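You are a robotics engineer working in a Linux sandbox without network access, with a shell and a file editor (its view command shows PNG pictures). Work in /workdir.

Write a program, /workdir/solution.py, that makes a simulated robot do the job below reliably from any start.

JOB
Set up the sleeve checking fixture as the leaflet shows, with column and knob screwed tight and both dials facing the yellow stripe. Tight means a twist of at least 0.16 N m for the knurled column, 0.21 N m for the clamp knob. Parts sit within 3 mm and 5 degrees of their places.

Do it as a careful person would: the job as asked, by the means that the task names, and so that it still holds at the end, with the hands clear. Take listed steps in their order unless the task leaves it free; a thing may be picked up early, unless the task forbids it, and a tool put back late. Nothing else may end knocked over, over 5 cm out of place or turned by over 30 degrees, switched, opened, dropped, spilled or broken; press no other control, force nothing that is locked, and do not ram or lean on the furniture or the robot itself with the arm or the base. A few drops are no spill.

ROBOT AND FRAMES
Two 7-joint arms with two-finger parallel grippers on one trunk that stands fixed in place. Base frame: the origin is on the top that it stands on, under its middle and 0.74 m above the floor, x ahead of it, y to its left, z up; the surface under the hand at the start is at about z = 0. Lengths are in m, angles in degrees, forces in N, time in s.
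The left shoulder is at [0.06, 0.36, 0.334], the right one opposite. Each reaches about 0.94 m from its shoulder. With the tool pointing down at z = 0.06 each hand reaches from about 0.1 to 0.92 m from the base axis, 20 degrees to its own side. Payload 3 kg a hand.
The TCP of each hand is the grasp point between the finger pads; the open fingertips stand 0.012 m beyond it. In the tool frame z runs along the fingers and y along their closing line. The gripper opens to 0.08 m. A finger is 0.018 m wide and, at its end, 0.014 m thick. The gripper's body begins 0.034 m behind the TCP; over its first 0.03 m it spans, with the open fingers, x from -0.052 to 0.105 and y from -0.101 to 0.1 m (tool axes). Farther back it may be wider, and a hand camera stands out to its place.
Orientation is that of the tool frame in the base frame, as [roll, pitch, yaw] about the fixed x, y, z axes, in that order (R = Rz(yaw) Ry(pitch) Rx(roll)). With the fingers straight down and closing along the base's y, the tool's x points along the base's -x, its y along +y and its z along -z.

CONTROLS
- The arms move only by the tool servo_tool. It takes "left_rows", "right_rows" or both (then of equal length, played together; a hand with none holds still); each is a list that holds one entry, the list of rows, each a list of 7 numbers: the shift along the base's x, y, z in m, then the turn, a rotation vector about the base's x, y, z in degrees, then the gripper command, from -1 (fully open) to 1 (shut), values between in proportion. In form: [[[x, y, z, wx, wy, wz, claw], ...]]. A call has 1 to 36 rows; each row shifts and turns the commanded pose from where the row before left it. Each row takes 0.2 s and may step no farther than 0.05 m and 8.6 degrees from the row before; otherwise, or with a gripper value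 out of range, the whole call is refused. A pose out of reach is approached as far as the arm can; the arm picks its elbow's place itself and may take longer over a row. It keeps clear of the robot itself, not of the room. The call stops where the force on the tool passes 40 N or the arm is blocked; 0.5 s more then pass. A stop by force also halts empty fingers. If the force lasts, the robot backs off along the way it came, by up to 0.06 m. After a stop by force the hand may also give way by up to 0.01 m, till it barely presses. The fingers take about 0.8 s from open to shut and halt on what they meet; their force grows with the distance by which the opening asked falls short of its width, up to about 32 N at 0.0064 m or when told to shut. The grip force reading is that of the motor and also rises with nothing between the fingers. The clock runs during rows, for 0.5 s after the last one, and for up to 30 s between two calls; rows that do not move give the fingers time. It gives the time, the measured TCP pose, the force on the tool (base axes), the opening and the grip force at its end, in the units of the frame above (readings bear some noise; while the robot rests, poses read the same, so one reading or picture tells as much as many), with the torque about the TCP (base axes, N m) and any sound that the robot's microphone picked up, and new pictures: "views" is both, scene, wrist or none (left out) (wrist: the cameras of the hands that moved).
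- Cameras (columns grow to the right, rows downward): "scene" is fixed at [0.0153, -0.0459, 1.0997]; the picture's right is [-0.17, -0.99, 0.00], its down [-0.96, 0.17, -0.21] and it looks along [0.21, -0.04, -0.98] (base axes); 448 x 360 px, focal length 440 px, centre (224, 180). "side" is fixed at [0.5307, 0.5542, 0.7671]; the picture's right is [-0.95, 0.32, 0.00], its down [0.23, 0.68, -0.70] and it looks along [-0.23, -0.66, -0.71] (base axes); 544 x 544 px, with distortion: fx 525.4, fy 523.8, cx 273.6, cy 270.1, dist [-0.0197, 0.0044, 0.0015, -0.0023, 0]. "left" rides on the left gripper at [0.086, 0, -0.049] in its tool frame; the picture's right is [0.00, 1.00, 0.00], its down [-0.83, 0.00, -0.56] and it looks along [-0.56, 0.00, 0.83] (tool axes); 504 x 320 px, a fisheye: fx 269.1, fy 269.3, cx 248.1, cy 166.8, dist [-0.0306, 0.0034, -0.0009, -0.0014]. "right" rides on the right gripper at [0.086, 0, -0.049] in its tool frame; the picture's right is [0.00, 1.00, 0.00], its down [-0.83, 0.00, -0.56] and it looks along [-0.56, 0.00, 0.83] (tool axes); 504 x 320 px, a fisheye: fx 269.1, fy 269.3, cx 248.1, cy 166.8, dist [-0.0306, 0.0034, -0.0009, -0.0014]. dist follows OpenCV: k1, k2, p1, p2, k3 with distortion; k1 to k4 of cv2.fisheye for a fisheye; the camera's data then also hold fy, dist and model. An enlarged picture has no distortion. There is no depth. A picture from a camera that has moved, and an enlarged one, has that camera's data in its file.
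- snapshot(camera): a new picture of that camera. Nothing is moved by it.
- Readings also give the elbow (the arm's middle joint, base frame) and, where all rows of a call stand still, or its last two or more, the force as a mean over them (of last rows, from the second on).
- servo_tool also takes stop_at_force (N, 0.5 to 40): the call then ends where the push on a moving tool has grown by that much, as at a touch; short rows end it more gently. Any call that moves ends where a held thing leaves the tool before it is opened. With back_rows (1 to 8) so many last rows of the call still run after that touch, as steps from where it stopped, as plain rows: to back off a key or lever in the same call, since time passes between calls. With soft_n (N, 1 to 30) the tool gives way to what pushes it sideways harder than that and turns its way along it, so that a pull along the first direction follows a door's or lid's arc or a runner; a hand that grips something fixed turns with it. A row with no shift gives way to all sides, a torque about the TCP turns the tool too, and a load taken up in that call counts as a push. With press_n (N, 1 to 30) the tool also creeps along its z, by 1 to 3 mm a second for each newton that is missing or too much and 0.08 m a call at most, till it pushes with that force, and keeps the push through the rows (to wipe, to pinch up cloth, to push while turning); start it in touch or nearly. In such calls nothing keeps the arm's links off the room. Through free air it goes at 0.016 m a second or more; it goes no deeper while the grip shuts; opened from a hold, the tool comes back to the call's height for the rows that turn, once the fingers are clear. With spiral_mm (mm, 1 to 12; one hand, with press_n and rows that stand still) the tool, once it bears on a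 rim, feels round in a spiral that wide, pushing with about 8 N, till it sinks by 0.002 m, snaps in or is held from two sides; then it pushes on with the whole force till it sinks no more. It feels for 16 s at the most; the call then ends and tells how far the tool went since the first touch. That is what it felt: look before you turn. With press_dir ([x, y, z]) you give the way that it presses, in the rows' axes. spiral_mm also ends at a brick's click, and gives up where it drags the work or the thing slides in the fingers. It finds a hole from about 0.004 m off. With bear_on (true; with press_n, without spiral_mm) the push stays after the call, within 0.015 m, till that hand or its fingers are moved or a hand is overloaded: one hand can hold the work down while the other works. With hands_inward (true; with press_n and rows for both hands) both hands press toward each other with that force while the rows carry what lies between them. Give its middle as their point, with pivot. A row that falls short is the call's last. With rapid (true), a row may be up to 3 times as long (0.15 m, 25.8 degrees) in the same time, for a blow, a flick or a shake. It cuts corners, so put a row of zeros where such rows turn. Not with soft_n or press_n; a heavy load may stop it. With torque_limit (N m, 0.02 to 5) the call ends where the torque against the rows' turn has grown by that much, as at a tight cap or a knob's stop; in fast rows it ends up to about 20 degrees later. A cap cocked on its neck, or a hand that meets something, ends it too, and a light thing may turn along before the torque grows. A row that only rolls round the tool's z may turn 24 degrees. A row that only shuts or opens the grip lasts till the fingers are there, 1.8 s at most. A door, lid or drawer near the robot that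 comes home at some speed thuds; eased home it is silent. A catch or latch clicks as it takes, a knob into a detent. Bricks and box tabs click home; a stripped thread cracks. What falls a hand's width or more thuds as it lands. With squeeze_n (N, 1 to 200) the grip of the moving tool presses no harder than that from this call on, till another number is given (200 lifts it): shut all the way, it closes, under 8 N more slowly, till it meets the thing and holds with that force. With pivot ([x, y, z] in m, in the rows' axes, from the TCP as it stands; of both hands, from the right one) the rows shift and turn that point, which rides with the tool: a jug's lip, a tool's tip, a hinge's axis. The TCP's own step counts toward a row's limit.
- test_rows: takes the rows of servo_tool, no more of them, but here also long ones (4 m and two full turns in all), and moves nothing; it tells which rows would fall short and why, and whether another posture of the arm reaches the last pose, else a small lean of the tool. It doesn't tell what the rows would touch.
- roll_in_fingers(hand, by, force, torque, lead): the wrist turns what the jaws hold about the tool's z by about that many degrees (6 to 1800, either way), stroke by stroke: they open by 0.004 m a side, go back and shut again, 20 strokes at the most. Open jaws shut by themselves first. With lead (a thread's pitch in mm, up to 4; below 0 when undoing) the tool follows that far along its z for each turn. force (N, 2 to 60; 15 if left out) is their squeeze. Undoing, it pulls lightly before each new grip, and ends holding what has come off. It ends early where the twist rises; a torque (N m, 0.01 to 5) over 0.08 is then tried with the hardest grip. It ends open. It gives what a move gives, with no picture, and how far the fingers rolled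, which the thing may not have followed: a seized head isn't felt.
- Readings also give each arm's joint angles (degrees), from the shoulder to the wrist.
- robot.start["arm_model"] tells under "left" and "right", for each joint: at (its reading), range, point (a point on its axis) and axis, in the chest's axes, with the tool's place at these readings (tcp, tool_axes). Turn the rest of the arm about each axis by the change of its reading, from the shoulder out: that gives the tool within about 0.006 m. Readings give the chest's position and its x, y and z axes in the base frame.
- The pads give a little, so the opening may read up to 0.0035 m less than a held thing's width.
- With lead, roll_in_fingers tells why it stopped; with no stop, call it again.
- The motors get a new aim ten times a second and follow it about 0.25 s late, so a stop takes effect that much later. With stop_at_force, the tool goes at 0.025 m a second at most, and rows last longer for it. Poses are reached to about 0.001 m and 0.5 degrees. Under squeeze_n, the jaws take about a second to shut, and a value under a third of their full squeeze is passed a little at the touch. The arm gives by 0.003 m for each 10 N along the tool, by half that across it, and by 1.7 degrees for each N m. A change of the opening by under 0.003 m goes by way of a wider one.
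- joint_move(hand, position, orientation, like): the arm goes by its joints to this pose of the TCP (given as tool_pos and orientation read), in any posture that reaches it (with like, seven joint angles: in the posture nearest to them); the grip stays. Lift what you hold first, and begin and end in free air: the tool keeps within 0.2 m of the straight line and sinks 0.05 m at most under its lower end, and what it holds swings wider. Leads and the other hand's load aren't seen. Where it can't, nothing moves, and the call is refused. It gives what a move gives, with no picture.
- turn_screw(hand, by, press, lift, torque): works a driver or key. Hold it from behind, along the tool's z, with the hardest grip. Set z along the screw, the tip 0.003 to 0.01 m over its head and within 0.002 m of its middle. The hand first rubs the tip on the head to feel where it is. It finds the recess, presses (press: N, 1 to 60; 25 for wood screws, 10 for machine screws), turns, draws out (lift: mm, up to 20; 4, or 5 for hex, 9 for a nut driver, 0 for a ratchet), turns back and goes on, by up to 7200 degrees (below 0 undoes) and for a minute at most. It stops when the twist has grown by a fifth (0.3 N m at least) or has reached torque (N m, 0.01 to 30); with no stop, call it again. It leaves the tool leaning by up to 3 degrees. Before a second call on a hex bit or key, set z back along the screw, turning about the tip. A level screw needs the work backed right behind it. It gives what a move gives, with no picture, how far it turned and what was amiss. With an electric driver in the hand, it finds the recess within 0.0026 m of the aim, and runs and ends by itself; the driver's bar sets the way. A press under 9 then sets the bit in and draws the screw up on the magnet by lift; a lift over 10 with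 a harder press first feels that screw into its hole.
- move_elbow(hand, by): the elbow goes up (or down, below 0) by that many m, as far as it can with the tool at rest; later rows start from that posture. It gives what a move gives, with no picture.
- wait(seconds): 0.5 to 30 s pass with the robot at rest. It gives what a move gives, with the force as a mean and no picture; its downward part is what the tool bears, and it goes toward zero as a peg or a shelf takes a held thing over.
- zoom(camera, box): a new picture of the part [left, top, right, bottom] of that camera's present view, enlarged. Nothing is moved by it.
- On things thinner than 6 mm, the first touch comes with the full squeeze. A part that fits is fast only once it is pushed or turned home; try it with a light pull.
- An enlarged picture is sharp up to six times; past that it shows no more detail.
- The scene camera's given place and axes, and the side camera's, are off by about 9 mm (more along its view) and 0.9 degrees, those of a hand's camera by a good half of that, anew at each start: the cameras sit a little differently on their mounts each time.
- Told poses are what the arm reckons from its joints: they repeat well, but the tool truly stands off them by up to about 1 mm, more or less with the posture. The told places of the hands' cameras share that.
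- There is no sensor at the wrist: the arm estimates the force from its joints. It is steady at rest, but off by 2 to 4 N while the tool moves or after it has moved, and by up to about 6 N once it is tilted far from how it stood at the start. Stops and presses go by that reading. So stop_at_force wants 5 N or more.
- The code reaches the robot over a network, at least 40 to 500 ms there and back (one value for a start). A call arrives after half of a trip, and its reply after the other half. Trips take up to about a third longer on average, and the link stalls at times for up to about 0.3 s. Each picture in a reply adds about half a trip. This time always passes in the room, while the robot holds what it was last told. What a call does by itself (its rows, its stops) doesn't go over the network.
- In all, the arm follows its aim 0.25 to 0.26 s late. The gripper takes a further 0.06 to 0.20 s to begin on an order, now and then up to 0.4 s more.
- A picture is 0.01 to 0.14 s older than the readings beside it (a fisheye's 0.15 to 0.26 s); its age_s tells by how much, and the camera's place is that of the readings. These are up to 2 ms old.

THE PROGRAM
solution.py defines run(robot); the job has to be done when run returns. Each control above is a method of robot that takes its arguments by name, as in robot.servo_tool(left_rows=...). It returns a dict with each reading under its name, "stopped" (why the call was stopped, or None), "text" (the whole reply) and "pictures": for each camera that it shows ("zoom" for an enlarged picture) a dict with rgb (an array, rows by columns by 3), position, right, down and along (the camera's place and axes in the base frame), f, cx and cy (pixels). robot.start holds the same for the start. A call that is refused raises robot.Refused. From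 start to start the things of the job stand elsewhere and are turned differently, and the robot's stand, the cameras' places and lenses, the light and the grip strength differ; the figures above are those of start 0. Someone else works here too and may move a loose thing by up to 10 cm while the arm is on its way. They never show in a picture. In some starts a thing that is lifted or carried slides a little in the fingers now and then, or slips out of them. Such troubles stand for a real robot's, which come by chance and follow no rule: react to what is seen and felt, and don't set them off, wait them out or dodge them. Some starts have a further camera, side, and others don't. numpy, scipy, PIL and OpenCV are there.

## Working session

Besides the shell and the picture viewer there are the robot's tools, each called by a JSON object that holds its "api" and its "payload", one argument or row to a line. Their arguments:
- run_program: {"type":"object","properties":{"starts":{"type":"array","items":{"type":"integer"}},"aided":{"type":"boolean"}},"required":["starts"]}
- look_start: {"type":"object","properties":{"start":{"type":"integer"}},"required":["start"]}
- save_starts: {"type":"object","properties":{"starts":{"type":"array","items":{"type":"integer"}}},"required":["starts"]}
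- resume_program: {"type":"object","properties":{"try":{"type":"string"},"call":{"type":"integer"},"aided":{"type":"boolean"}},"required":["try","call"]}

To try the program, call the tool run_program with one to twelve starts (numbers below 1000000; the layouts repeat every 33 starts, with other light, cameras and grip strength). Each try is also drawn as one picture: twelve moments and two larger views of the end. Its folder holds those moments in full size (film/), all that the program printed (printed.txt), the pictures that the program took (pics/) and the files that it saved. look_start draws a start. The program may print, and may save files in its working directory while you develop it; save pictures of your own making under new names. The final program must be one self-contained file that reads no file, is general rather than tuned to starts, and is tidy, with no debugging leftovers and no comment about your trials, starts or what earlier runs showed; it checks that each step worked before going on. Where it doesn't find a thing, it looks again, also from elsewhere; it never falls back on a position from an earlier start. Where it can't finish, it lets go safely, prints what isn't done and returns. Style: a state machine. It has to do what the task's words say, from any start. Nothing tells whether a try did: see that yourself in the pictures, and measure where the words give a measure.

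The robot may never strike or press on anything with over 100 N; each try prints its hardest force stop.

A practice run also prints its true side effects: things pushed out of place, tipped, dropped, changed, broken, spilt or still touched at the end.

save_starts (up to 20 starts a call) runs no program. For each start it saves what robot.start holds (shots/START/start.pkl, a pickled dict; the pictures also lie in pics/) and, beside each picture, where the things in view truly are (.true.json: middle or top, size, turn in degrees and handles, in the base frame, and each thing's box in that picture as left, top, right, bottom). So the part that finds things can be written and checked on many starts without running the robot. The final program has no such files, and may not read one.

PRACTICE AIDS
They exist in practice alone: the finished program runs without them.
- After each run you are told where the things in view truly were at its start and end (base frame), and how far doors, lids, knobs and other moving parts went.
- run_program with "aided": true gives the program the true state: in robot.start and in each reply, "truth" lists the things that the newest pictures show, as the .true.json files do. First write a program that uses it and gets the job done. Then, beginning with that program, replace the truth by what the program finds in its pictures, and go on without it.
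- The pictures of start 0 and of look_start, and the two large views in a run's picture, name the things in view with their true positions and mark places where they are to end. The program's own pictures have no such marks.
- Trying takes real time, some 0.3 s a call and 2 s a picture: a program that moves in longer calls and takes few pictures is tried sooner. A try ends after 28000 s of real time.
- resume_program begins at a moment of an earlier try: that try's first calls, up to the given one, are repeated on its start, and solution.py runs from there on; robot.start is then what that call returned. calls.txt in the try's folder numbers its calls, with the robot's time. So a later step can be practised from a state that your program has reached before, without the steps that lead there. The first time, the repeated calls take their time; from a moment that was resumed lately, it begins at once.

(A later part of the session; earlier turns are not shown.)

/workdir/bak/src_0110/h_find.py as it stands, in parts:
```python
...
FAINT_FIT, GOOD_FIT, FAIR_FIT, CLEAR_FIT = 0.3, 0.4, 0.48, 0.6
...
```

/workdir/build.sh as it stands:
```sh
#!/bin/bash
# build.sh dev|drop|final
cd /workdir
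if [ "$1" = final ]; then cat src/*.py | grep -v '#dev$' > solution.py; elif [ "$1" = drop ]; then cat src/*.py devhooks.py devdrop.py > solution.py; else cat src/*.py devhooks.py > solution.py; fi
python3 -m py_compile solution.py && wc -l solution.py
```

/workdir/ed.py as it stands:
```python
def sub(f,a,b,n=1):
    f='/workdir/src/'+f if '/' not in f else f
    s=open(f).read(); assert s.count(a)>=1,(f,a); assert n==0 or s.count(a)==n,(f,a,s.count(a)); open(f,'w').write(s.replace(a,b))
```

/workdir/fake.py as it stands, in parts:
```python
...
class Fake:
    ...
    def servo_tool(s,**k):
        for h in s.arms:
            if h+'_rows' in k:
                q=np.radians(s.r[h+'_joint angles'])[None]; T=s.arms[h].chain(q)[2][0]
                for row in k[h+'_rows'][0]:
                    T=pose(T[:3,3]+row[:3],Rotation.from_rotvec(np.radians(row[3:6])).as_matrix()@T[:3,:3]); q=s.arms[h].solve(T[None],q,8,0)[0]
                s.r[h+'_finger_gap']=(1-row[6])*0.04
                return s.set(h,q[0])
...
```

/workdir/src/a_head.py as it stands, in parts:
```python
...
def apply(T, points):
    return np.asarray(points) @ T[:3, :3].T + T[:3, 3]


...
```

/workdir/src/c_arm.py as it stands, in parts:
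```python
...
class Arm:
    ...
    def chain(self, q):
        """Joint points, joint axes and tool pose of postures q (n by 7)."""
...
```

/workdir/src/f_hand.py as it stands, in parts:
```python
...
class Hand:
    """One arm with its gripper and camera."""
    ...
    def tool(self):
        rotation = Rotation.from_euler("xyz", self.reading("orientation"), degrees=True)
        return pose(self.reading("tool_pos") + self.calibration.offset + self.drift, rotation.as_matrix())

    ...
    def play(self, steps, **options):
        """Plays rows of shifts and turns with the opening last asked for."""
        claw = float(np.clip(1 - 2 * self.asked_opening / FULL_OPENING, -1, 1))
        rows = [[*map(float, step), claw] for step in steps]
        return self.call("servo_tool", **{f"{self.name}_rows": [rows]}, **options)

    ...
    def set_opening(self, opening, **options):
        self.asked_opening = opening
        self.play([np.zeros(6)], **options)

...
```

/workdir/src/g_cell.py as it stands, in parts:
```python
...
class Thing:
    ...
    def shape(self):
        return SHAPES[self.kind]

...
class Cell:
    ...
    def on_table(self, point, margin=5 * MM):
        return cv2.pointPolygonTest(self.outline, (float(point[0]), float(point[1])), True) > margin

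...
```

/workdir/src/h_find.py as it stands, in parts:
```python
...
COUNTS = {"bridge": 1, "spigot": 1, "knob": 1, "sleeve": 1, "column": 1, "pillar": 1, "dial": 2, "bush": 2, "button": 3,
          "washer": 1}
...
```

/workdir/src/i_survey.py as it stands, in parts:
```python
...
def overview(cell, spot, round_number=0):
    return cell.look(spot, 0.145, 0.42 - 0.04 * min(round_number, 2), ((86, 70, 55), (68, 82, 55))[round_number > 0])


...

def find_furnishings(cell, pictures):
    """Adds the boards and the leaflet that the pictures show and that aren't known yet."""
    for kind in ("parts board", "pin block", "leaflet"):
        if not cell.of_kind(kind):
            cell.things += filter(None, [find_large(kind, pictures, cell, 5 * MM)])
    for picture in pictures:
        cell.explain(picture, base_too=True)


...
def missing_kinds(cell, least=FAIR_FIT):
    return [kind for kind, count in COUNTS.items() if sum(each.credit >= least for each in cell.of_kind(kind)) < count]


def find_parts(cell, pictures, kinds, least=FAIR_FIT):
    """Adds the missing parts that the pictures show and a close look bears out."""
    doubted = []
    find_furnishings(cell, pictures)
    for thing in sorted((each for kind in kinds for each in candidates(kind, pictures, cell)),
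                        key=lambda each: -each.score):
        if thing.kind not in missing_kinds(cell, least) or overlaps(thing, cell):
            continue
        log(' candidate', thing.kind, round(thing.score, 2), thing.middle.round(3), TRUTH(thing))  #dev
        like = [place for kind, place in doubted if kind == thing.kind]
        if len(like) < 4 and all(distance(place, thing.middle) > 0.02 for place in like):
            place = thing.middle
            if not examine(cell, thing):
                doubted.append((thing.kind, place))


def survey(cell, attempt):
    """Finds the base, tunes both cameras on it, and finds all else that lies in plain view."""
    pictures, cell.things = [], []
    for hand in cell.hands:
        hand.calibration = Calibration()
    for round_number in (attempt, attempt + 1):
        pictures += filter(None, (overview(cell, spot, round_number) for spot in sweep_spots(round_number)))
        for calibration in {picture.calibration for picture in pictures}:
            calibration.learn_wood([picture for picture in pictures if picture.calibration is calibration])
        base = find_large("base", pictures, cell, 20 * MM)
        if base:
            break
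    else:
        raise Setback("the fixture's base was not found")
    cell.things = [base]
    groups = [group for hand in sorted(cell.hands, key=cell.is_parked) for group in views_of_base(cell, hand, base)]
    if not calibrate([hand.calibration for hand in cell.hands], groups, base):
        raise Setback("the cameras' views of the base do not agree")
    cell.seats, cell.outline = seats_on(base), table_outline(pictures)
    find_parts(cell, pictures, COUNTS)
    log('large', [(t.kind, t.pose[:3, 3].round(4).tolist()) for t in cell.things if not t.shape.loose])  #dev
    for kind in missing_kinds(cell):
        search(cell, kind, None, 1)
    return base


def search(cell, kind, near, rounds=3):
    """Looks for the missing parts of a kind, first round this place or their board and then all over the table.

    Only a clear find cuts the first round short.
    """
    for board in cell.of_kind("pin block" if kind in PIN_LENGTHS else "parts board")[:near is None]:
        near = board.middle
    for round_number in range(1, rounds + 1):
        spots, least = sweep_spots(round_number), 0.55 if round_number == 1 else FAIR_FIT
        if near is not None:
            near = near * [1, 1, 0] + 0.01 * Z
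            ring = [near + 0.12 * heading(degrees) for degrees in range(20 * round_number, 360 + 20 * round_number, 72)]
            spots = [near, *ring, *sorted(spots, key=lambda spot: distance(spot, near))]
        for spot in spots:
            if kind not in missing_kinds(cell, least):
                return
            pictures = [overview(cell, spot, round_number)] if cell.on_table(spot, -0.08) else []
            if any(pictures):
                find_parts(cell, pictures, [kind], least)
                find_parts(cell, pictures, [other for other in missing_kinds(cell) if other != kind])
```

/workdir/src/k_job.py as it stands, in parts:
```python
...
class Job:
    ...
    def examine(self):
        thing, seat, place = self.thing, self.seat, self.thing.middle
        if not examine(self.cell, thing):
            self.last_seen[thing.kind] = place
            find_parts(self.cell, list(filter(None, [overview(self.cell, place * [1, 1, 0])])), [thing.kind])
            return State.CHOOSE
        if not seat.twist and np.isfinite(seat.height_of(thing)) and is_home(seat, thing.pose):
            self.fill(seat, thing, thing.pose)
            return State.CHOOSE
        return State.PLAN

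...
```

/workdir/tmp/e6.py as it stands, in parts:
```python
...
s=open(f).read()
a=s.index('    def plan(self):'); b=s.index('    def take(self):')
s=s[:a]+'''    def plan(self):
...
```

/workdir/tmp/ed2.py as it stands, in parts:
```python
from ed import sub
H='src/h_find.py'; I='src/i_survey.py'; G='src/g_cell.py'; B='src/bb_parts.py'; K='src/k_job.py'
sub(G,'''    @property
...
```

```bash
cd /workdir && export PYTHONPATH=.:$PYTHONPATH OMP_NUM_THREADS=1 OPENBLAS_NUM_THREADS=1 && cat > tmp/ed3.py <<'E'
from ed import sub
H='src/h_find.py'; I='src/i_survey.py'; G='src/g_cell.py'; B='src/bb_parts.py'; K='src/k_job.py'
sub(I,'''    doubted = []
    find_furnishings(cell, pictures)
''','''    doubted = []
''')
sub(I,'''    find_parts(cell, pictures, COUNTS)
''','''    find_furnishings(cell, pictures)
    find_parts(cell, pictures, COUNTS)
''')
sub(I,'''            pictures = [overview(cell, spot, round_number)] if cell.on_table(spot, -0.08) else []
            if any(pictures):
                find_parts(cell, pictures, [kind], least)
                find_parts(cell, pictures, [other for other in missing_kinds(cell) if other != kind])
''','''            if cell.on_table(spot, -0.08):
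                look_for(cell, kind, spot, round_number, least)
''')
sub(I,'''def search(cell, kind, near, rounds=3):''','''def look_for(cell, kind, spot, round_number=0, least=FAIR_FIT):
    """Looks at one spot for a part of this kind, and for whatever else is missing."""
    picture = overview(cell, spot, round_number)
    if picture:
        find_furnishings(cell, [picture])
        find_parts(cell, [picture], [kind], least)
        find_parts(cell, [picture], [other for other in missing_kinds(cell) if other != kind])


def search(cell, kind, near, rounds=3):''')
sub(K,'''            find_parts(self.cell, list(filter(None, [overview(self.cell, place * [1, 1, 0])])), [thing.kind])
''','''            look_for(self.cell, thing.kind, place * [1, 1, 0])
''')
E
python3 tmp/ed3.py
cat > devdrop.py <<'E'
_swing=Hand.swing; _DR={'rng':None}
def _sw(s,q):
    if _DR['rng'] is None:
        _DR['rng']=r=np.random.default_rng(int(abs(s.lens[0])*1e4)%100000)
        _DR['kinds']=set(r.choice(['spigot','column','pillar','sleeve','bridge','washer','knob','bush','dial'],4,replace=False)); log('   drop kinds',_DR['kinds'])
    r=_DR['rng']
    if s.held is not None and s.held.kind in _DR['kinds'] and r.random()<0.6:
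        part=s.posture+r.uniform(0.2,1.0)*(q-s.posture)
        if s.arm.chain(part[None])[2][0][2,3]<0.27 and _swing(s,part):
            _DR['kinds'].discard(s.held.kind); log('   DROP',s.held.kind,apply(s.tool@s.hold,s.held.shape.middle).round(3))
            s.robot.servo_tool(**{s.name+'_rows':[[[0,0,0,0,0,0,-1.0]]*4]})
            s.set_opening(0.0)
            s.play([np.zeros(6)]*3)
    return _swing(s,q)
Hand.swing=_sw
E
cat src/c_arm.py; cat src/j_plan.py
```

```text
# ---------------------------------------------------------------- arm kinematics

EASY_POSTURE = np.radians([0, -10, 0, 120, 0, 50, -30])
JOINT_MARGIN = np.radians(5)
FULL_OPENING = 80 * MM
TOOL_DOWN = np.diag([-1.0, 1.0, -1.0])
CAMERA_ON_TOOL = MM * np.array([86, 0, -49])
PALM = [box((-23, 23), (-93, 93), (-100, -34)), box((-23, 23), (-101, 101), (-100, -41)),
        box((-32, 32), (-70, 70), (-100, -42)), box((-54, -30), (-18, 18), (-84, -47)),
        box((30, 96), (-8, 8), (-95, -62)),
        box((-15, 15), (-9.5, 17), (-38, -8.5)).moved(pose(CAMERA_ON_TOOL, axes((-0.56, 0, 0.83), Y)))]
WRIST_BALLS = MM * np.array([(0, 0, -135, 55), (0, 0, -200, 58), (0, 0, -245, 52)])
HAND_BALLS = MM * np.array([(0, 0, -5, 22), (0, 42, -8, 26), (0, -42, -8, 26), (0, 0, -68, 50), (0, 66, -66, 46),
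                            (0, -66, -66, 46), (52, 0, -76, 24), (96, 0, -70, 26)])


def fingers(opening):
    inner = opening / 2 / MM
    return [box((-half, half), side * np.array([inner + near, inner + far]), zs) for side in (-1, 1)
            for half, near, far, zs in ((9, 0, 14.5, (-6, 12)), (10.5, 2, 20, (-20, -6)), (10.5, 2, 26, (-36, -20)))]


class Arm:
    """Forward and inverse kinematics, for many postures at once."""

    def __init__(self, model, chest):
        self.at = np.radians(model["at"])
        self.low, self.high = np.radians(model["range"]).T
        self.points = np.array(model["point"]) + chest
        self.axes = unit(model["axis"])
        tool_axes = np.array(model["tool_axes"])
        self.tool = pose(np.array(model["tcp"]) + chest, axes(tool_axes[2], tool_axes[0]))
        self.cross = np.array([np.cross(np.eye(3), a) for a in self.axes])

    def chain(self, q):
        """Joint points, joint axes and tool pose of postures q (n by 7)."""
        n = len(q)
        R, p = np.tile(np.eye(3), (n, 1, 1)), np.zeros((n, 3))
        points, directions = np.empty((n, 7, 3)), np.empty((n, 7, 3))
        for j in range(7):
            points[:, j] = R @ self.points[j] + p
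            directions[:, j] = R @ self.axes[j]
            a, K = (q[:, j] - self.at[j])[:, None, None], self.cross[j]
            R = R @ (np.eye(3) + np.sin(a) * K + (1 - np.cos(a)) * (K @ K))
            p = points[:, j] - R @ self.points[j]
        T = np.tile(np.eye(4), (n, 1, 1))
        T[:, :3, :3] = R @ self.tool[:3, :3]
        T[:, :3, 3] = R @ self.tool[:3, 3] + p
        return points, directions, T

    def solve(self, goals, q, rounds=40, ease=0.15):
        """Postures near q that reach the goal poses, and which of them do."""
        q = np.array(q, float)
        low, high = self.low + JOINT_MARGIN, self.high - JOINT_MARGIN
        for k in range(rounds + 1):
            points, directions, T = self.chain(q)
            spin = rotation_vector(goals[:, :3, :3] @ T[:, :3, :3].transpose(0, 2, 1))
            error = np.hstack([goals[:, :3, 3] - T[:, :3, 3], 0.25 * spin])
            if k == rounds:
                return q, np.linalg.norm(error, axis=1) < 1 * MM
            J = np.concatenate([np.cross(directions, T[:, None, :3, 3] - points), 0.25 * directions], axis=2)
            free = np.where((q <= low) | (q >= high), 0.05, 1.0) if k % 4 else np.ones_like(q)
            drift = -free * self.strain_slope(q) * (ease if k < rounds - 6 else 0)
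            rest = error - np.einsum("nji,nj->ni", J, drift)
            A = np.einsum("nji,nj,njk->nik", J, free, J) + 2e-4 * np.eye(6)
            step = drift + free * np.einsum("nji,ni->nj", J, np.linalg.solve(A, rest[..., None])[..., 0])
            step *= np.minimum(1, 0.4 / (np.abs(step).max(axis=1, keepdims=True) + 1e-9))
            q = np.clip(q + step, low, high)

    def strain(self, q):
        """How awkward postures are: elbow off to the side, joints near their ends, forearm folded onto its side."""
        near = np.maximum(0, 1 - np.minimum(q - self.low, self.high - q) / 0.5)
        folded = np.maximum(0, q[:, 3] - 2.7) * np.sin(q[:, 4]) ** 2
        return 0.5 * q[:, 2] ** 2 + 0.35 * q[:, 4] ** 2 + 2 * (near ** 2).sum(axis=1) + 25 * folded

    def strain_slope(self, q):
        slope = 8 * (np.maximum(0, 1 - (self.high - q) / 0.5) - np.maximum(0, 1 - (q - self.low) / 0.5))
        return np.clip(slope + q * [0, 0, 1, 0, 0.5, 0, 0], -2, 2)

    def seeds(self, goals):
        """Starting postures for each goal: facing it, the last joint either way round."""
        away = goals[:, :2, 3] - self.points[0, :2]
        q = np.tile(EASY_POSTURE, (len(goals), 1))
        q[:, 0] = np.clip(np.arctan2(away[:, 1], away[:, 0]) * self.axes[0, 2], -2.5, 2.5)
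        result = []
        for roll, wrist in ((-2.6, 0), (-0.8, 0), (1.0, 0), (-1.8, 1.3), (0.3, 1.3), (-1.8, -1.3), (0.3, -1.3)):
            q[:, 6], q[:, 4] = roll, wrist
            result.append(q.copy())
        for roll, wrist in ((-2.0, 2.2), (1.0, 2.2), (-2.5, -2.2), (0.3, -2.2)):
            q[:, 1], q[:, 3], q[:, 4], q[:, 5], q[:, 6] = 0.3, 2.8, wrist, 0.0, roll
            result.append(q.copy())
        return np.stack(result, axis=1)

    def postures(self, goals):
        """For each goal pose, several postures and their strain (infinite where it is missed)."""
        seeds = self.seeds(goals)
        n, k = seeds.shape[:2]
        q, reached = self.solve(np.repeat(goals, k, axis=0), seeds.reshape(-1, 7))
        return q.reshape(n, k, 7), np.where(reached, self.strain(q), np.inf).reshape(n, k)

    def roughly_in_reach(self, tools):
        """How far the wrist is inside the shell round the shoulder that it can reach."""
        spans = np.linalg.norm(tools[:, :3, 3] - 0.21 * tools[:, :3, 2] - self.points[1], axis=1)
        return np.minimum(spans - 0.32, 0.74 - spans)

    def roll_left(self, q):
        """How many degrees the last joint can still turn the tool forward about its z."""
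        forward = self.axes[6] @ self.tool[:3, 2] > 0
        return np.degrees(self.high[6] - q[6] if forward else q[6] - self.low[6])

    def balls(self, q, carried=np.zeros((0, 4))):
        """Centres and radii of balls that cover the arm from the elbow on, and those that the tool carries."""
        points, directions, T = self.chain(q)
        elbow, wrist, bulge = points[:, 3], points[:, 4], 0.07 * directions[:, 5]
        links = [points[:, 2], elbow, (2 * elbow + wrist) / 3, (elbow + 2 * wrist) / 3, wrist, wrist + bulge,
                 wrist - bulge]
        on_tool = np.vstack([WRIST_BALLS, carried])
        return (np.concatenate([np.stack(links, axis=1), apply_all(T, on_tool[:, :3])], axis=1),
                np.r_[0.1, 0.11, 0.1, 0.1, 0.065, 0.06, 0.06, on_tool[:, 3]])

    def links(self, q):
        points, directions, T = (value[0] for value in self.chain(q[None]))
        return [rod(points[1] - 0.085 * directions[1], points[1] + 0.085 * directions[1], 0.07),
                rod(points[1], points[2], 0.085), rod(points[2], points[3], 0.1), rod(points[3], points[4], 0.085),
                rod(points[4] - 0.06 * directions[5], points[4] + 0.06 * directions[5], 0.06),
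                rod(apply(T, -0.14 * Z), apply(T, -0.23 * Z), 0.055)]

    def stand(self):
        """The foot and the column on it."""
        x, y, z = self.points[0] / MM
        return [cylinder(76, (0, 140), (x, y)), box((x - 160, x - 20), (y - 96, y + 96), (0, 110)),
                cylinder(68, (140, z + 60), (x, y))]


# ---------------------------------------------------------------- planning a move of a part

HOVER_HEIGHT = 0.128
STAND_OFF = 45 * MM
TILTS = (0, 10, 20, 30, 36, 42, 48, 54, 60, 66, 72, 80, 90, 105, 120, 128, 135, 143, 152, 160, 180)

# Where a part may be gripped: width in mm, turns of the closing line about the part's z, the greatest tilt about
# that line, heights or points between the pads in mm, and an extra cost
GRIP_SPOTS = {
    "button": [(14, (0,), 180, (18.5, 21.5), 0)],
    "spigot": [(37.2, (0,), 180, (23.5, 29), 0)],
    "column": [(26, (0,), 135, (52, 40, 25), 0)],
    "pillar": [(20, (0,), 135, (62, 48, 35), 0)],
    "sleeve": [(56, (0,), 180, (15, 22), 0)],
    "washer": [(26, (0,), 90, (4.5, 6.8), 0)],
    "knob": [(33, (0,), 180, (9.5, 13.5), 0)],
    "bush": [(20, (0,), 180, (15.5, 18), 0)],
    "bridge": [(28, (90,), 48, [(0, y, 6), (0, y, 9.5)], abs(y) / 9) for y in (0, 14, -14, 36, -36, 56, -56)],
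    "dial": [(44, (0, 180), 135, (DIAL_CENTRE,), 0), (18, (90, 270), 60, (DIAL_CENTRE + 8,), 0)],
}

# The points of the pads that may meet the part, as x and z of the tool in mm
PAD_POINTS = [(x, z) for x in (0, -4, 4) for z in (3, 6.5, 9)]
PAD_POINTS_STRAIGHT, PAD_POINTS_TILTED = [(0, 5), (0, 8), (0, 9.6)], [(-6.5, 9.8), (6.5, 9.8)]

# The tilts at which a part may be let go on the table so that it comes to stand or to lie
RESTING_TILTS = {"button": (0, 90, 105, 120), "spigot": (0, 90, 102, 112), "column": (0, 90), "pillar": (0, 90),
                 "sleeve": (0, 15, 30, 90, 100, 108), "washer": (0, 20, 40), "knob": (0, 15, 30, 90, 102, 112),
                 "bush": (0, 12, 90, 105, 115), "bridge": (0, 60), "dial": (90, 75)}


@dataclass(eq=False)
class Grip:
    """A way to hold a part: the tool's pose in the part's frame, and its tilt from the part's axis."""
    tool: np.ndarray
    width: float
    tilt: float
    cost: float


def grip_families(kind):
    """The grips of a part in families of one direction each, the best families first."""
    families = []
    for width, spins, most, spots, extra in GRIP_SPOTS[kind]:
        tilts = {sign * tilt for tilt in TILTS if tilt <= most for sign in (-1, 1)}
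        points = [MM * (spot * Z if np.isscalar(spot) else np.array(spot)) for spot in spots]
        for spin, tilt in itertools.product(spins, tilts):
            direction = turn(Z, spin) @ turn(Y, tilt) @ TOOL_DOWN
            on_pad = PAD_POINTS + (PAD_POINTS_TILTED if tilt else PAD_POINTS_STRAIGHT)
            cost = extra + (5 + abs(tilt) / 15 if tilt else 0)
            family = [Grip(pose(point, direction) @ pose(-MM * np.array([x, 0, z])), width * MM, tilt,
                           cost + 1.2 * rank + abs(x) * (0.15 if tilt else 0.6) + 0.035 * (z - 3) ** 2)
                      for rank, point in enumerate(points) for x, z in on_pad]
            families.append(sorted(family, key=lambda grip: grip.cost))
    return sorted(families, key=lambda family: family[0].cost)


GRIPS = {kind: grip_families(kind) for kind in GRIP_SPOTS}


def equivalents(kind, T):
    """The poses in which the part fills the same room in the same way."""
    if kind == "dial":
        return T[None]
    if kind == "bridge":
        return np.concatenate([T @ SPINS[::12], T @ flipped(kind) @ SPINS[::12]])
    T = pose(T[:3, 3], axes(T[:3, 2], Z + 0.01 * X))
    return np.concatenate([T @ SPINS, T @ flipped(kind) @ SPINS]) if kind == "washer" else T @ SPINS


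@cache
def hand_skin(opening):
    """Points on the hand, corners and edges mostly first, and the distance that each is to keep."""
    parts = [(solid, 5 * MM, 1.5 * MM) for solid in fingers(opening)] + [(solid, 9 * MM, 3.5 * MM) for solid in PALM]
    rows = []
    for solid, spacing, margin in parts:
        points = solid.skin(spacing)
        faces = (np.abs(solid.local(points).T) > solid.half - 1e-9).sum(axis=1)
        rows.append(np.column_stack([points, np.full(len(points), margin), 0.15 ** faces * (faces < 3)]))
    skin = np.vstack(rows)
    skin = skin[clearance(PALM, skin[:, None, :3]) > -1 * MM]
    skin = skin[np.argsort(skin[:, 4] * np.random.default_rng(0).random(len(skin)))]
    return skin[:, :3], skin[:, 3]


def raised(poses, height):
    poses = np.array(poses)
    poses[..., 2, 3] += height
    return poses


def backed_off(tools, by=STAND_OFF):
    return tools @ pose(-by * Z)


def hovering(tools, balls=HAND_BALLS, least=0.03):
    """The poses above these in which the hand clears all that stands about on the table."""
    lowest = (tools[..., 2, :3] @ balls[:, :3].T - balls[:, 3]).min(axis=-1) + tools[..., 2, 3]
    return raised(tools, np.maximum(HOVER_HEIGHT - lowest, least))


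def gaps_of_hand(solids, tools, opening):
    """How much room the hand has to spare at each tool pose, up to 6 mm."""
    points, margins = hand_skin(round(opening, 4))
    gaps = clearance(solids, apply_all(tools, points[:150]), margins[:150], 6 * MM)
    if (gaps > 0).any():
        gaps[gaps > 0] = clearance(solids, apply_all(tools[gaps > 0], points), margins, 6 * MM)
    return gaps


def tightness(solids, tools, opening, way_out):
    """A cost for how near the hand comes to the solids at these tool poses and leaving them; infinite if too near."""
    costs = np.where(gaps_of_hand(solids, tools, opening) > 0, 0.0, np.inf)
    for by in (6 * MM, 20 * MM):
        free = np.isfinite(costs)
        if free.any():
            gaps = gaps_of_hand(solids, way_out(tools[free], by), opening)
            costs[free] += np.where(gaps > 0, (1 - gaps / (6 * MM)) ** 2, np.inf)
    return costs


def stances(hand, paths, obstacles):
    """For paths of tool poses that end in free air: the best posture at that end, and its cost."""
    q, costs = hand.arm.postures(paths[0])
    count, ways = costs.shape
    q, costs = q.reshape(-1, 7), (costs + hand.reluctance(paths[0])[:, None]).ravel()
    for stage, tools in enumerate(paths):
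        live = np.flatnonzero(np.isfinite(costs))
        if len(live) and stage:
            moved, reached = hand.arm.solve(tools[live // ways], q[live], 14, 0.05)
            costs[live] += np.where(reached & (np.abs(moved - q[live]).max(axis=1) < 0.9), hand.arm.strain(moved),
                                    np.inf) / len(paths)
            q[live] = moved
        if len(live):
            room = clearance(obstacles, *hand.arm.balls(q[live], HAND_BALLS[:None if tools is paths[-1] else 0]))
            costs[live] += np.where(room > 8 * MM, 40 * np.maximum(0, 0.03 - room), np.inf)
    best = costs.reshape(count, ways).argmin(axis=1) + ways * np.arange(count)
    return q[best], costs[best]


@dataclass
class Site:
    """Where a part is taken or left: its possible poses there, and what else is about."""
    shape: Shape
    poses: np.ndarray
    solids: list
    taking: bool = False
    depth: float = 0.0
    drop: float = 0.0
    costs: np.ndarray | float = 0.0
    known: dict = field(default_factory=dict)

    def path(self, tools, grip):
        """From these poses of the tool out to free air."""
        if self.taking:
            return [tools, backed_off(tools), hovering(backed_off(tools))]
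        return [tools, hovering(tools, loaded_hand(self.shape, inverse(grip.tool)), self.depth + 0.03)]

    def has_room(self, family):
        """For each pose, whether some grip of the family may have room here."""
        if family[0] not in self.known:
            tools = raised(self.poses @ np.array([grip.tool for grip in family])[:, None], self.drop)
            points, margins = hand_skin(round(family[0].width + 5 * MM, 4))
            room = tools[..., 2, 2] < (-0.3 if self.taking else 0.1)
            room &= (tools[..., 2, :3] @ points.T - margins).min(axis=-1) + tools[..., 2, 3] > 0
< truncated lines 301-347 >
... points).min() < slack]


def taking_site(cell, thing, ignoring=()):
    return Site(thing.shape, equivalents(thing.kind, thing.pose), cell.solids(but=ignoring) + cell.bounds(), True)


def arm_manages(move, source, obstacles):
    """Whether the arm can follow both ends of the move with this very grip, and get from one to the other."""
    hand, grip = move.hand, move.grip
    (start, one), (goal, other) = (stances(hand, site.path(tool[None], grip), obstacles)
                                   for site, tool in ((source, move.taking), (move.target, move.leaving)))
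    carried = loaded_hand(source.shape, inverse(grip.tool))
    return np.isfinite(one + other).all() and Wayfinder(hand, start[0], goal[0], obstacles + [CLUTTER], carried).route()


def plan_move(cell, thing, source, target, families=None, ignoring=()):
    """The best way to take the thing from the source to the target with one grip, or None."""
    obstacles = {hand: cell.obstacles(hand, but=[thing, *ignoring]) for hand in cell.hands}
    best, least = None, np.inf
    for family, hand in itertools.product(families or GRIPS[thing.kind], cell.hands):
        if least < 1.2 * family[0].cost + 2:
            break
        if not (source.has_room(family).any() and target.has_room(family).any()):
            continue
        from_costs = source.reach(hand, family, obstacles[hand]) + 0.7 * cell.is_parked(hand)
        if not np.isfinite(from_costs).any():
            continue
        to_costs = target.reach(hand, family, obstacles[hand])
        for grip in family:
            if grip.cost + from_costs.min() + to_costs.min() < least:
                from_cost, taking, opening = source.best_way(grip, from_costs)
                cost, leaving, _ = target.best_way(grip, to_costs + from_cost + grip.cost)
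                move = Move(hand, grip, taking, opening, target, leaving, cost)
                if cost < least and arm_manages(move, source, obstacles[hand]):
                    best, least = move, cost
    return best


def free_spots(cell, thing, hands):
    """Bare places on the table with room round them, the handiest first; chance varies the choice a little."""
    spots = np.array([(x, y, 0.004) for x in np.arange(0.16, 0.56, 0.02) for y in np.arange(-0.6, 0.61, 0.02)])
    spots = spots[[cell.on_table(spot, thing.shape.radius + 0.05) for spot in spots]]
    solids = [solid for solid in cell.solids(but=[thing]) if solid is not TABLE]
    room = clearance(solids, spots[:, None], thing.shape.radius, 0.1)
    from_feet = {hand: np.linalg.norm(spots - hand.arm.points[0] * [1, 1, 0], axis=1) for hand in cell.hands}
    costs = (np.linalg.norm(spots - thing.middle, axis=1) - 8 * room
             + 4 * np.maximum(0, 0.38 - np.min(list(from_feet.values()), axis=0))
             + 8 * np.maximum(0, np.min([from_feet[hand] for hand in hands], axis=0) - 0.62))
    chosen = []
    for k in np.argsort(costs + cell.hands[0].random.uniform(0, 0.15, len(costs))):
        if room[k] > 0.012 and len(chosen) < 3 and all(distance(spots[k], other) > 0.1 for other in chosen):
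            chosen.append(spots[k] * [1, 1, 0])
    return chosen


def rise(shape, rotation):
    """How high a part's middle is when it touches the table so turned."""
    return -((shape.skin - shape.middle) @ rotation[2]).min()


def poses_on_table(shape, spot, rotations):
    return np.concatenate([pose(spot + rise(shape, R) * Z) @ SPINS @ pose(-R @ shape.middle, R) for R in rotations])


def either_side(tilt):
    return [turn(Y, tilt), turn(Y, -tilt)] if tilt else [np.eye(3)]


def costs_of_lying(cell, thing, spot, solids):
    """For each way to lie at a spot: how far from along its axis the part can then be gripped, and how awkwardly."""
    site = Site(thing.shape, poses_on_table(thing.shape, spot, either_side(90)), solids, True)
    costs = np.full(len(site.poses), 40.0)
    families = (family for family in GRIPS[thing.kind] if site.has_room(family).any())
    for family, hand in itertools.product(itertools.islice(families, 4), cell.hands):
        reach = site.reach(hand, family, cell.obstacles(hand, but=[thing]))
        costs = np.minimum(costs, reach + abs(family[0].tilt) / 3)
    if thing.kind != "dial":
        costs = np.minimum(costs, np.roll(costs.reshape(2, -1)[::-1], len(SPINS) // 2, axis=1).ravel())
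    return costs


def resting_sites(cell, thing, hands, as_held=None):
    """Sites at which the part may be left on the table: standing before lying, flat before leaning.

    Last come those for the given tool pose and hold, with the hand tipped so that the part has least far to topple.
    """
    shape, on_its_head = thing.shape, angle(thing.pose[:3, 2], Z) > 135
    spots, solids = free_spots(cell, thing, hands), cell.solids(but=[thing]) + cell.bounds()
    tilts = [tilt for tilt in RESTING_TILTS[thing.kind] if tilt <= 90 or on_its_head]
    tall = np.ptp(shape.skin[:, 2]) > 0.02
    for tilt, spot in itertools.product([tilt for tilt in tilts if tilt < 45], spots):
        yield Site(shape, poses_on_table(shape, spot, either_side(tilt)), solids,
                   drop=(1.5 if tall and not tilt else 6) * MM)
    if max(tilts) > 45:
        rated = sorted(((costs_of_lying(cell, thing, spot, solids), spot) for spot in spots), key=lambda v: v[0].min())
        for tilt, (costs, spot) in itertools.product([tilt for tilt in tilts if tilt > 45], rated):
            yield Site(shape, poses_on_table(shape, spot, either_side(tilt)), solids, drop=6 * MM,
                       costs=costs - costs.min())
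    if as_held:
        tool, hold = (T[:3, :3] for T in as_held)
        tipped = {degrees: tool @ turn(Y, degrees) @ hold for degrees in range(-60, 61, 15)}
        order = sorted(tipped, key=lambda degrees: rise(shape, tipped[degrees]) + 0.1 * MM * abs(degrees))
        for degrees, spot in itertools.product(order, spots):
            poses = poses_on_table(shape, spot, [tipped[degrees]])
            yield Site(shape, poses, solids, drop=6 * MM, costs=2 * (1 + poses[:, 0, 2]))


def plan_setting_down(cell, thing):
    source = taking_site(cell, thing)
    moves = (plan_move(cell, thing, source, target) for target in resting_sites(cell, thing, cell.hands))
    return next(filter(None, moves), None) or plan_makeshift(cell, thing)


def pinch_lines(shape):
    """The ways to pinch a solid of a part: the closing line's turn, the width, and the limits of the point pinched."""
    for solid in shape.solids:
        insets = 1.5 * MM + Z * np.clip(solid.half - 7 * MM, 0, 2.5 * MM)
        (x, y, z), widths = solid.half - insets, 2 * solid.half
        yield solid, turn(Z, 90), widths[0], (0, -y * (not solid.round), -z), (0, y * (not solid.round), z)
        low, high = ((0.75 * x, 0, 0), (x, 0, 0)) if solid.round else ((-x, -y, 0), (x, y, 0))
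        yield solid, turn(X, 90), widths[2], low, high


def makeshift_grips(cell, thing, solid, line, width, low, high):
    """Finds by trial pinches of this kind for which the hand has room; each with its tool pose and opening.

    A trial holds the point pinched, the spin about the solid's axis, the tilt about the closing line, two small
    turns off that line which the part gives way to, the point of the pad, and the play beside each finger.
    """
    least = np.r_[low, -np.pi * solid.round, -np.pi, -0.26, -0.26, -7.5 * MM, 0, 2.5 * MM]
    most = np.r_[high, np.pi * solid.round, np.pi, 0.26, 0.26, 7.5 * MM, 10.5 * MM, 9 * MM]
    points, margins = hand_skin(round(width, 4))
    outward = np.outer(np.sign(points[:, 1]) * (margins == margins.min()), Y)
    solids, random = cell.solids() + cell.bounds(), cell.hands[0].random

    def tools(trials, skewed=True):
        spin, tilt, skew = (Rotation.from_rotvec(trials[:, columns] @ np.array(about)).as_matrix()
                            for columns, about in (([3], [Z]), ([4], [Y]), ([5, 6], [skewed * X, skewed * Z])))
        T = np.tile(np.eye(4), (len(trials), 1, 1))
        T[:, :3, :3] = spin @ line @ tilt @ skew
        T[:, :3, 3] = (spin @ trials[:, :3, None] - T[:, :3, :3:2] @ trials[:, 7:9, None])[..., 0]
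        return solid.pose @ T

    def rate(trials, count):
        """The room to spare, and a cost for an unsure hold."""
        T = thing.pose @ tools(trials)
        skin = apply_all(T, points[:count] + trials[:, 9, None, None] * outward[:count])
        leeway = np.max([np.minimum(0.2 * hand.arm.roughly_in_reach(T), hand.room_by_stands(skin[:, :200]) - 0.2 * MM)
                         for hand in cell.hands], axis=0)
        gaps = np.min([clearance(solids, skin, margins[:count], 2.5 * MM), -0.05 * (T[:, 2, 2] + 0.3), leeway], axis=0)
        off_middle = np.linalg.norm(apply(solid.pose, trials[:, :3]) - thing.shape.middle, axis=1)
        return gaps, (100 * np.abs(trials[:, 7]) + 200 * np.maximum(trials[:, 8] - 6 * MM, 0) + 25 * off_middle
                      + 3 * np.hypot(trials[:, 5], trials[:, 6]) - 800 * gaps - 2000 * np.minimum(gaps, 0))

    trials = random.uniform(least, most, (3000, len(least)))
    trials = trials[np.argsort(rate(trials, 150)[1])[:60]]
    gaps, costs = rate(trials, 500)
    for stride in np.geomspace(0.25, 0.02, 70):
        steps = stride * random.normal(size=trials.shape) * (random.random(trials.shape) < 0.4)
        tried = np.clip(trials + steps * np.minimum(most - least, 1.0), least, most)
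        new_gaps, new_costs = rate(tried, 500)
        better = new_costs < costs
        trials[better], gaps[better], costs[better] = tried[better], new_gaps[better], new_costs[better]
        worst, good = costs.argmax(), random.choice(np.argsort(costs)[:12])
        if gaps[worst] < 0:
            trials[worst], gaps[worst], costs[worst] = trials[good], gaps[good], costs[good]
    return [(Grip(tool, width, 0.0, cost), thing.pose @ taking, width + 2 * trial[9]) for trial, tool, taking, gap, cost
            in zip(trials, tools(trials, False), tools(trials), *rate(trials, None)) if gap > 0]


def plan_makeshift(cell, thing):
    """A move that gets a part out of a tight place by whatever can be pinched of it, or None."""
    source, options = taking_site(cell, thing), []
    obstacles = {hand: cell.obstacles(hand, but=[thing]) for hand in cell.hands}
    found = [option for pinch in pinch_lines(thing.shape) if 7.5 * MM < pinch[2] < 60 * MM
             for option in makeshift_grips(cell, thing, *pinch)]
    for hand in cell.hands if found else ():
        reach = stances(hand, source.path(np.array([option[1] for option in found]), None), obstacles[hand])[1]
        options += [(cost + grip.cost, hand, grip, taking, opening) for cost, (grip, taking, opening)
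                    in zip(reach, found) if np.isfinite(cost)]
    for cost, hand, grip, taking, opening in sorted(options, key=lambda option: option[0])[:12]:
        if gaps_of_hand(source.solids, np.array([backed_off(taking, by) for by in (6 * MM, 20 * MM)]), opening).min() > -MM:
            for target in resting_sites(cell, thing, [hand], (taking, inverse(grip.tool))):
                leaving = target.best_way(grip, target.reach(hand, [grip], obstacles[hand]))[1]
                move = Move(hand, grip, taking, opening, target, leaving, cost)
                if leaving is not None and arm_manages(move, source, obstacles[hand]):
                    return move
    return None


def dragging_path(starts, ends):
    """From the ends of drags back to their starts, and out to free air."""
    return [ends, starts, backed_off(raised(starts, 5 * MM)), hovering(backed_off(starts))]


def plan_dragging(cell, thing):
    """A move that sets the shut fingertips on a part and draws it out into the open, or None."""
    skin = apply(thing.pose, thing.shape.skin)
    top = skin[skin[:, 2] > skin[:, 2].max() - 1.5 * MM].mean(axis=0)
    solids = [solid for solid in cell.solids(but=[thing]) + cell.bounds() if solid is not TABLE]
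    ways = [span * MM * heading(degrees) for span in (20, 30, 40) for degrees in range(0, 360, 15)]
    ways = [way for way in ways if cell.on_table(top + way, thing.shape.radius + 0.02)
            and clearance(solids, skin + np.linspace(way / 4, way, 4)[:, None] + 3 * MM * Z).min() > 1.5 * MM]
    ways.sort(key=lambda way: -clearance(solids, (top + way + 0.06 * Z)[None], 0, 0.2))
    leans = [turn(Y, tilt) @ TOOL_DOWN for tilt in range(-66, 67, 2)]
    tips = MM * np.array([(-9 * np.sign(R[2, 0].round(3)), 0, 12) for R in leans])
    tools = np.concatenate([pose(top) @ SPINS @ pose(-R @ tip, R) for R, tip in zip(leans, tips)])
    for way in ways[:4]:
        ends = pose(way) @ tools
        tight = sum(tightness(solids + [TABLE], raised(each, -2 * MM), 0.0, raised) for each in (tools, ends))
        free, moves = np.isfinite(tight), []
        for hand in cell.hands if free.any() else ():
            path = dragging_path(tools[free], ends[free])
            costs = (tight[free] + stances(hand, path, cell.obstacles(hand, but=[thing]))[1]
                     + hand.reluctance(tools[free]) + 4 * tools[free, 2, 2])
            k = costs.argmin()
            moves += [Move(hand, None, tools[free][k], 0.0, None, ends[free][k], costs[k])] * bool(costs[k] < np.inf)
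        if moves:
            return min(moves, key=lambda move: move.cost)
    return None


def plan_leaving(cell, hand, site):
    """The tool's pose for leaving the held part at this site, held as it now is, or None."""
    grip = Grip(inverse(hand.hold), hand.held_width, 0.0, 0.0)
    turns = np.linalg.norm(rotation_vector((site.poses @ grip.tool)[:, :3, :3] @ hand.tool[:3, :3].T), axis=1)
    return site.best_way(grip, site.reach(hand, [grip], cell.obstacles(hand)) + 3 * turns)[1]


def plan_turning(cell, dial, facing):
    """The best way to grip a standing dial by its faces and turn it on the spot to this rotation, or None."""
    source = taking_site(cell, dial)
    others = cell.solids(but=[dial])
    short_way = np.degrees(rotation_vector(facing @ dial.pose[:3, :3].T)[2])
    families = [family for family in GRIPS["dial"] if family[0].width < 0.03 and family[0].tilt == 0]
    moves = []
    for hand, family, degrees in itertools.product(cell.hands, families, (short_way, short_way - 360 * np.sign(short_way))):
        for grip in family[:6]:
            tools = np.array([dial.pose @ pose(rotation=turn(Z, part * degrees)) @ grip.tool
                              for part in np.linspace(1, 0, 9)])
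            path = [*tools[:-1, None], *source.path(tools[-1:], grip)]
            cost = stances(hand, path, cell.obstacles(hand))[1]
            cost += tightness(others, tools, grip.width + 6 * MM, raised).max()
            cost, taking, opening = source.best_way(grip, cost + grip.cost + abs(degrees) / 90 + cell.is_parked(hand))
            if taking is not None:
                moves.append((Move(hand, grip, taking, opening, source, tools[0], cost), path, degrees))
                break
    return min(moves, key=lambda option: option[0].cost, default=None)
```

```bash
cd /workdir && ./build.sh final && awk 'length>120{print FILENAME":"FNR": "$0}' src/*.py | grep -v '#dev$' | cut -c1-170; python3 -m pyflakes solution.py 2>&1 | head; python3 - <<'E'
import ast,re,collections
src=open('/workdir/solution.py').read(); t=ast.parse(src)
words=collections.Counter(re.findall(r'[A-Za-z_]\w*',src))
for n in ast.walk(t):
    if isinstance(n,(ast.FunctionDef,ast.ClassDef)) and words[n.name]<2: print('unused def',n.name)
    if isinstance(n,ast.FunctionDef):
        st={x.id for x in ast.walk(n) if isinstance(x,ast.Name) and isinstance(x.ctx,ast.Store)}|{a.arg for a in n.args.args}
        ld={x.id for x in ast.walk(n) if isinstance(x,ast.Name) and isinstance(x.ctx,ast.Load)}
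        u=st-ld-{'_','self'}
        if u: print(n.name,u)
for n in t.body:
    if isinstance(n,ast.Assign):
        for x in ast.walk(n):
            if isinstance(x,ast.Name) and isinstance(x.ctx,ast.Store) and words[x.id]<2: print('unused const',x.id)
attrs=collections.Counter(x.attr for x in ast.walk(t) if isinstance(x,ast.Attribute) and isinstance(x.ctx,ast.Load))
print({x.attr for x in ast.walk(t) if isinstance(x,ast.Attribute) and isinstance(x.ctx,ast.Store) and not attrs[x.attr]})
E
sed -n 160,215p src/j_plan.py
```

```text
2821 solution.py
src/f_hand.py:94:         return np.linalg.norm(miss[:3, 3]) < shift and np.linalg.norm(rotation_vector(miss[:3, :3])) < np.radians(degrees)
src/g_cell.py:6: CAMERA_POLE = [cylinder(55, (0, 110), (-10, 0)), box((-70, 60), (-35, 35), (60, 110)), cylinder(30, (0, 1100), (-15, 0))]
src/g_cell.py:97:         q, strain = hand.arm.postures(pose(foot + 0.33 * heading(outward) + 0.45 * Z, turn(Z, outward) @ TOOL_DOWN)[None])
src/h_find.py:146: BLOBS = [("button", [BRASS, GLARE], 3.5, 12, 19), ("bush", [BRASS, GLARE], 3.5, 14, 15), ("spigot", [ORANGE], 6, 26, 24),
src/h_find.py:208:     """The free edges, taken to lie at this height: their points, directions and the normals of their planes of sight."""
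src/h_find.py:353:     others = [other for other in cell.of_kind("leaflet", *COUNTS) if other is not thing and not (entered and other.fitted)
src/j_plan.py:396:         if gaps_of_hand(source.solids, np.array([backed_off(taking, by) for by in (6 * MM, 20 * MM)]), opening).min() > -MM:
src/j_plan.py:451:     for hand, family, degrees in itertools.product(cell.hands, families, (short_way, short_way - 360 * np.sign(short_way))):
python3.13: No module named pyflakes
bridge_guesses {'count'}
unused def choose
unused def plan
unused def drag
unused def carry
unused def set_down
lower {'stopped'}
unused def insert
unused def screw
screw {'reply'}
unused def check
unused def face_dials
unused def review
unused def recover
unused def give_up
set()

    def has_room(self, family):
        """For each pose, whether some grip of the family may have room here."""
        if family[0] not in self.known:
            tools = raised(self.poses @ np.array([grip.tool for grip in family])[:, None], self.drop)
            points, margins = hand_skin(round(family[0].width + 5 * MM, 4))
            room = tools[..., 2, 2] < (-0.3 if self.taking else 0.1)
            room &= (tools[..., 2, :3] @ points.T - margins).min(axis=-1) + tools[..., 2, 3] > 0
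            if room.any():
                room[room] = clearance(self.solids, apply_all(tools[room], points[:150]), margins[:150], MM) > 0
            self.known[family[0]] = room.any(axis=0)
        return self.known[family[0]]

    def reach(self, hand, family, obstacles):
        """For each pose, the cost of the arm's reaching it with a grip of this family."""
        if (hand, family[0]) not in self.known:
            costs, live = np.full(len(self.poses), np.inf), self.has_room(family)
            if live.any():
                costs[live] = stances(hand, self.path(self.poses[live] @ family[0].tool, family[0]), obstacles)[1]
            self.known[hand, family[0]] = costs + self.costs
        return self.known[hand, family[0]]

    def best_way(self, grip, costs):
        """The cost, the tool's pose and the opening of the best way to work here with this grip."""
        best = (np.inf, None, None)
        ways = ([(0.0, slack, cost) for slack, cost in ((8 * MM, 0), (4.5 * MM, 1), (2.5 * MM, 2.5))] if self.taking
                else [(drop, 3 * MM, 600 * drop) for drop in np.arange(0, self.drop + 0.1 * MM, 1.5 * MM)])
        for drop, slack, cost in ways:
            live = np.flatnonzero(costs + cost < best[0])
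            if len(live):
                tools = raised(self.poses[live] @ grip.tool, drop)
                totals = costs[live] + cost + tightness(self.solids, tools, grip.width + 2 * slack,
                                                        backed_off if self.taking else raised)
                if totals.min() < best[0]:
                    best = totals.min(), tools[totals.argmin()], grip.width + 2 * slack
        return best


@dataclass
class Move:
    """A planned move: the tool's poses at the taking and the leaving, and the opening on the way in."""
    hand: Hand
    grip: Grip
    taking: np.ndarray
    opening: float
    target: Site
    leaving: np.ndarray
    cost: float
    failures: int = 0


def in_contact(thing, T, others, heights, slack):
    """The other parts that this one, at pose T, would run into on its way straight up."""
    points = apply(T, thing.shape.skin) + np.array(heights)[:, None, None] * Z
    return [other for other in others if other is not thing and clearance(other.solids(), points).min() < slack]
```

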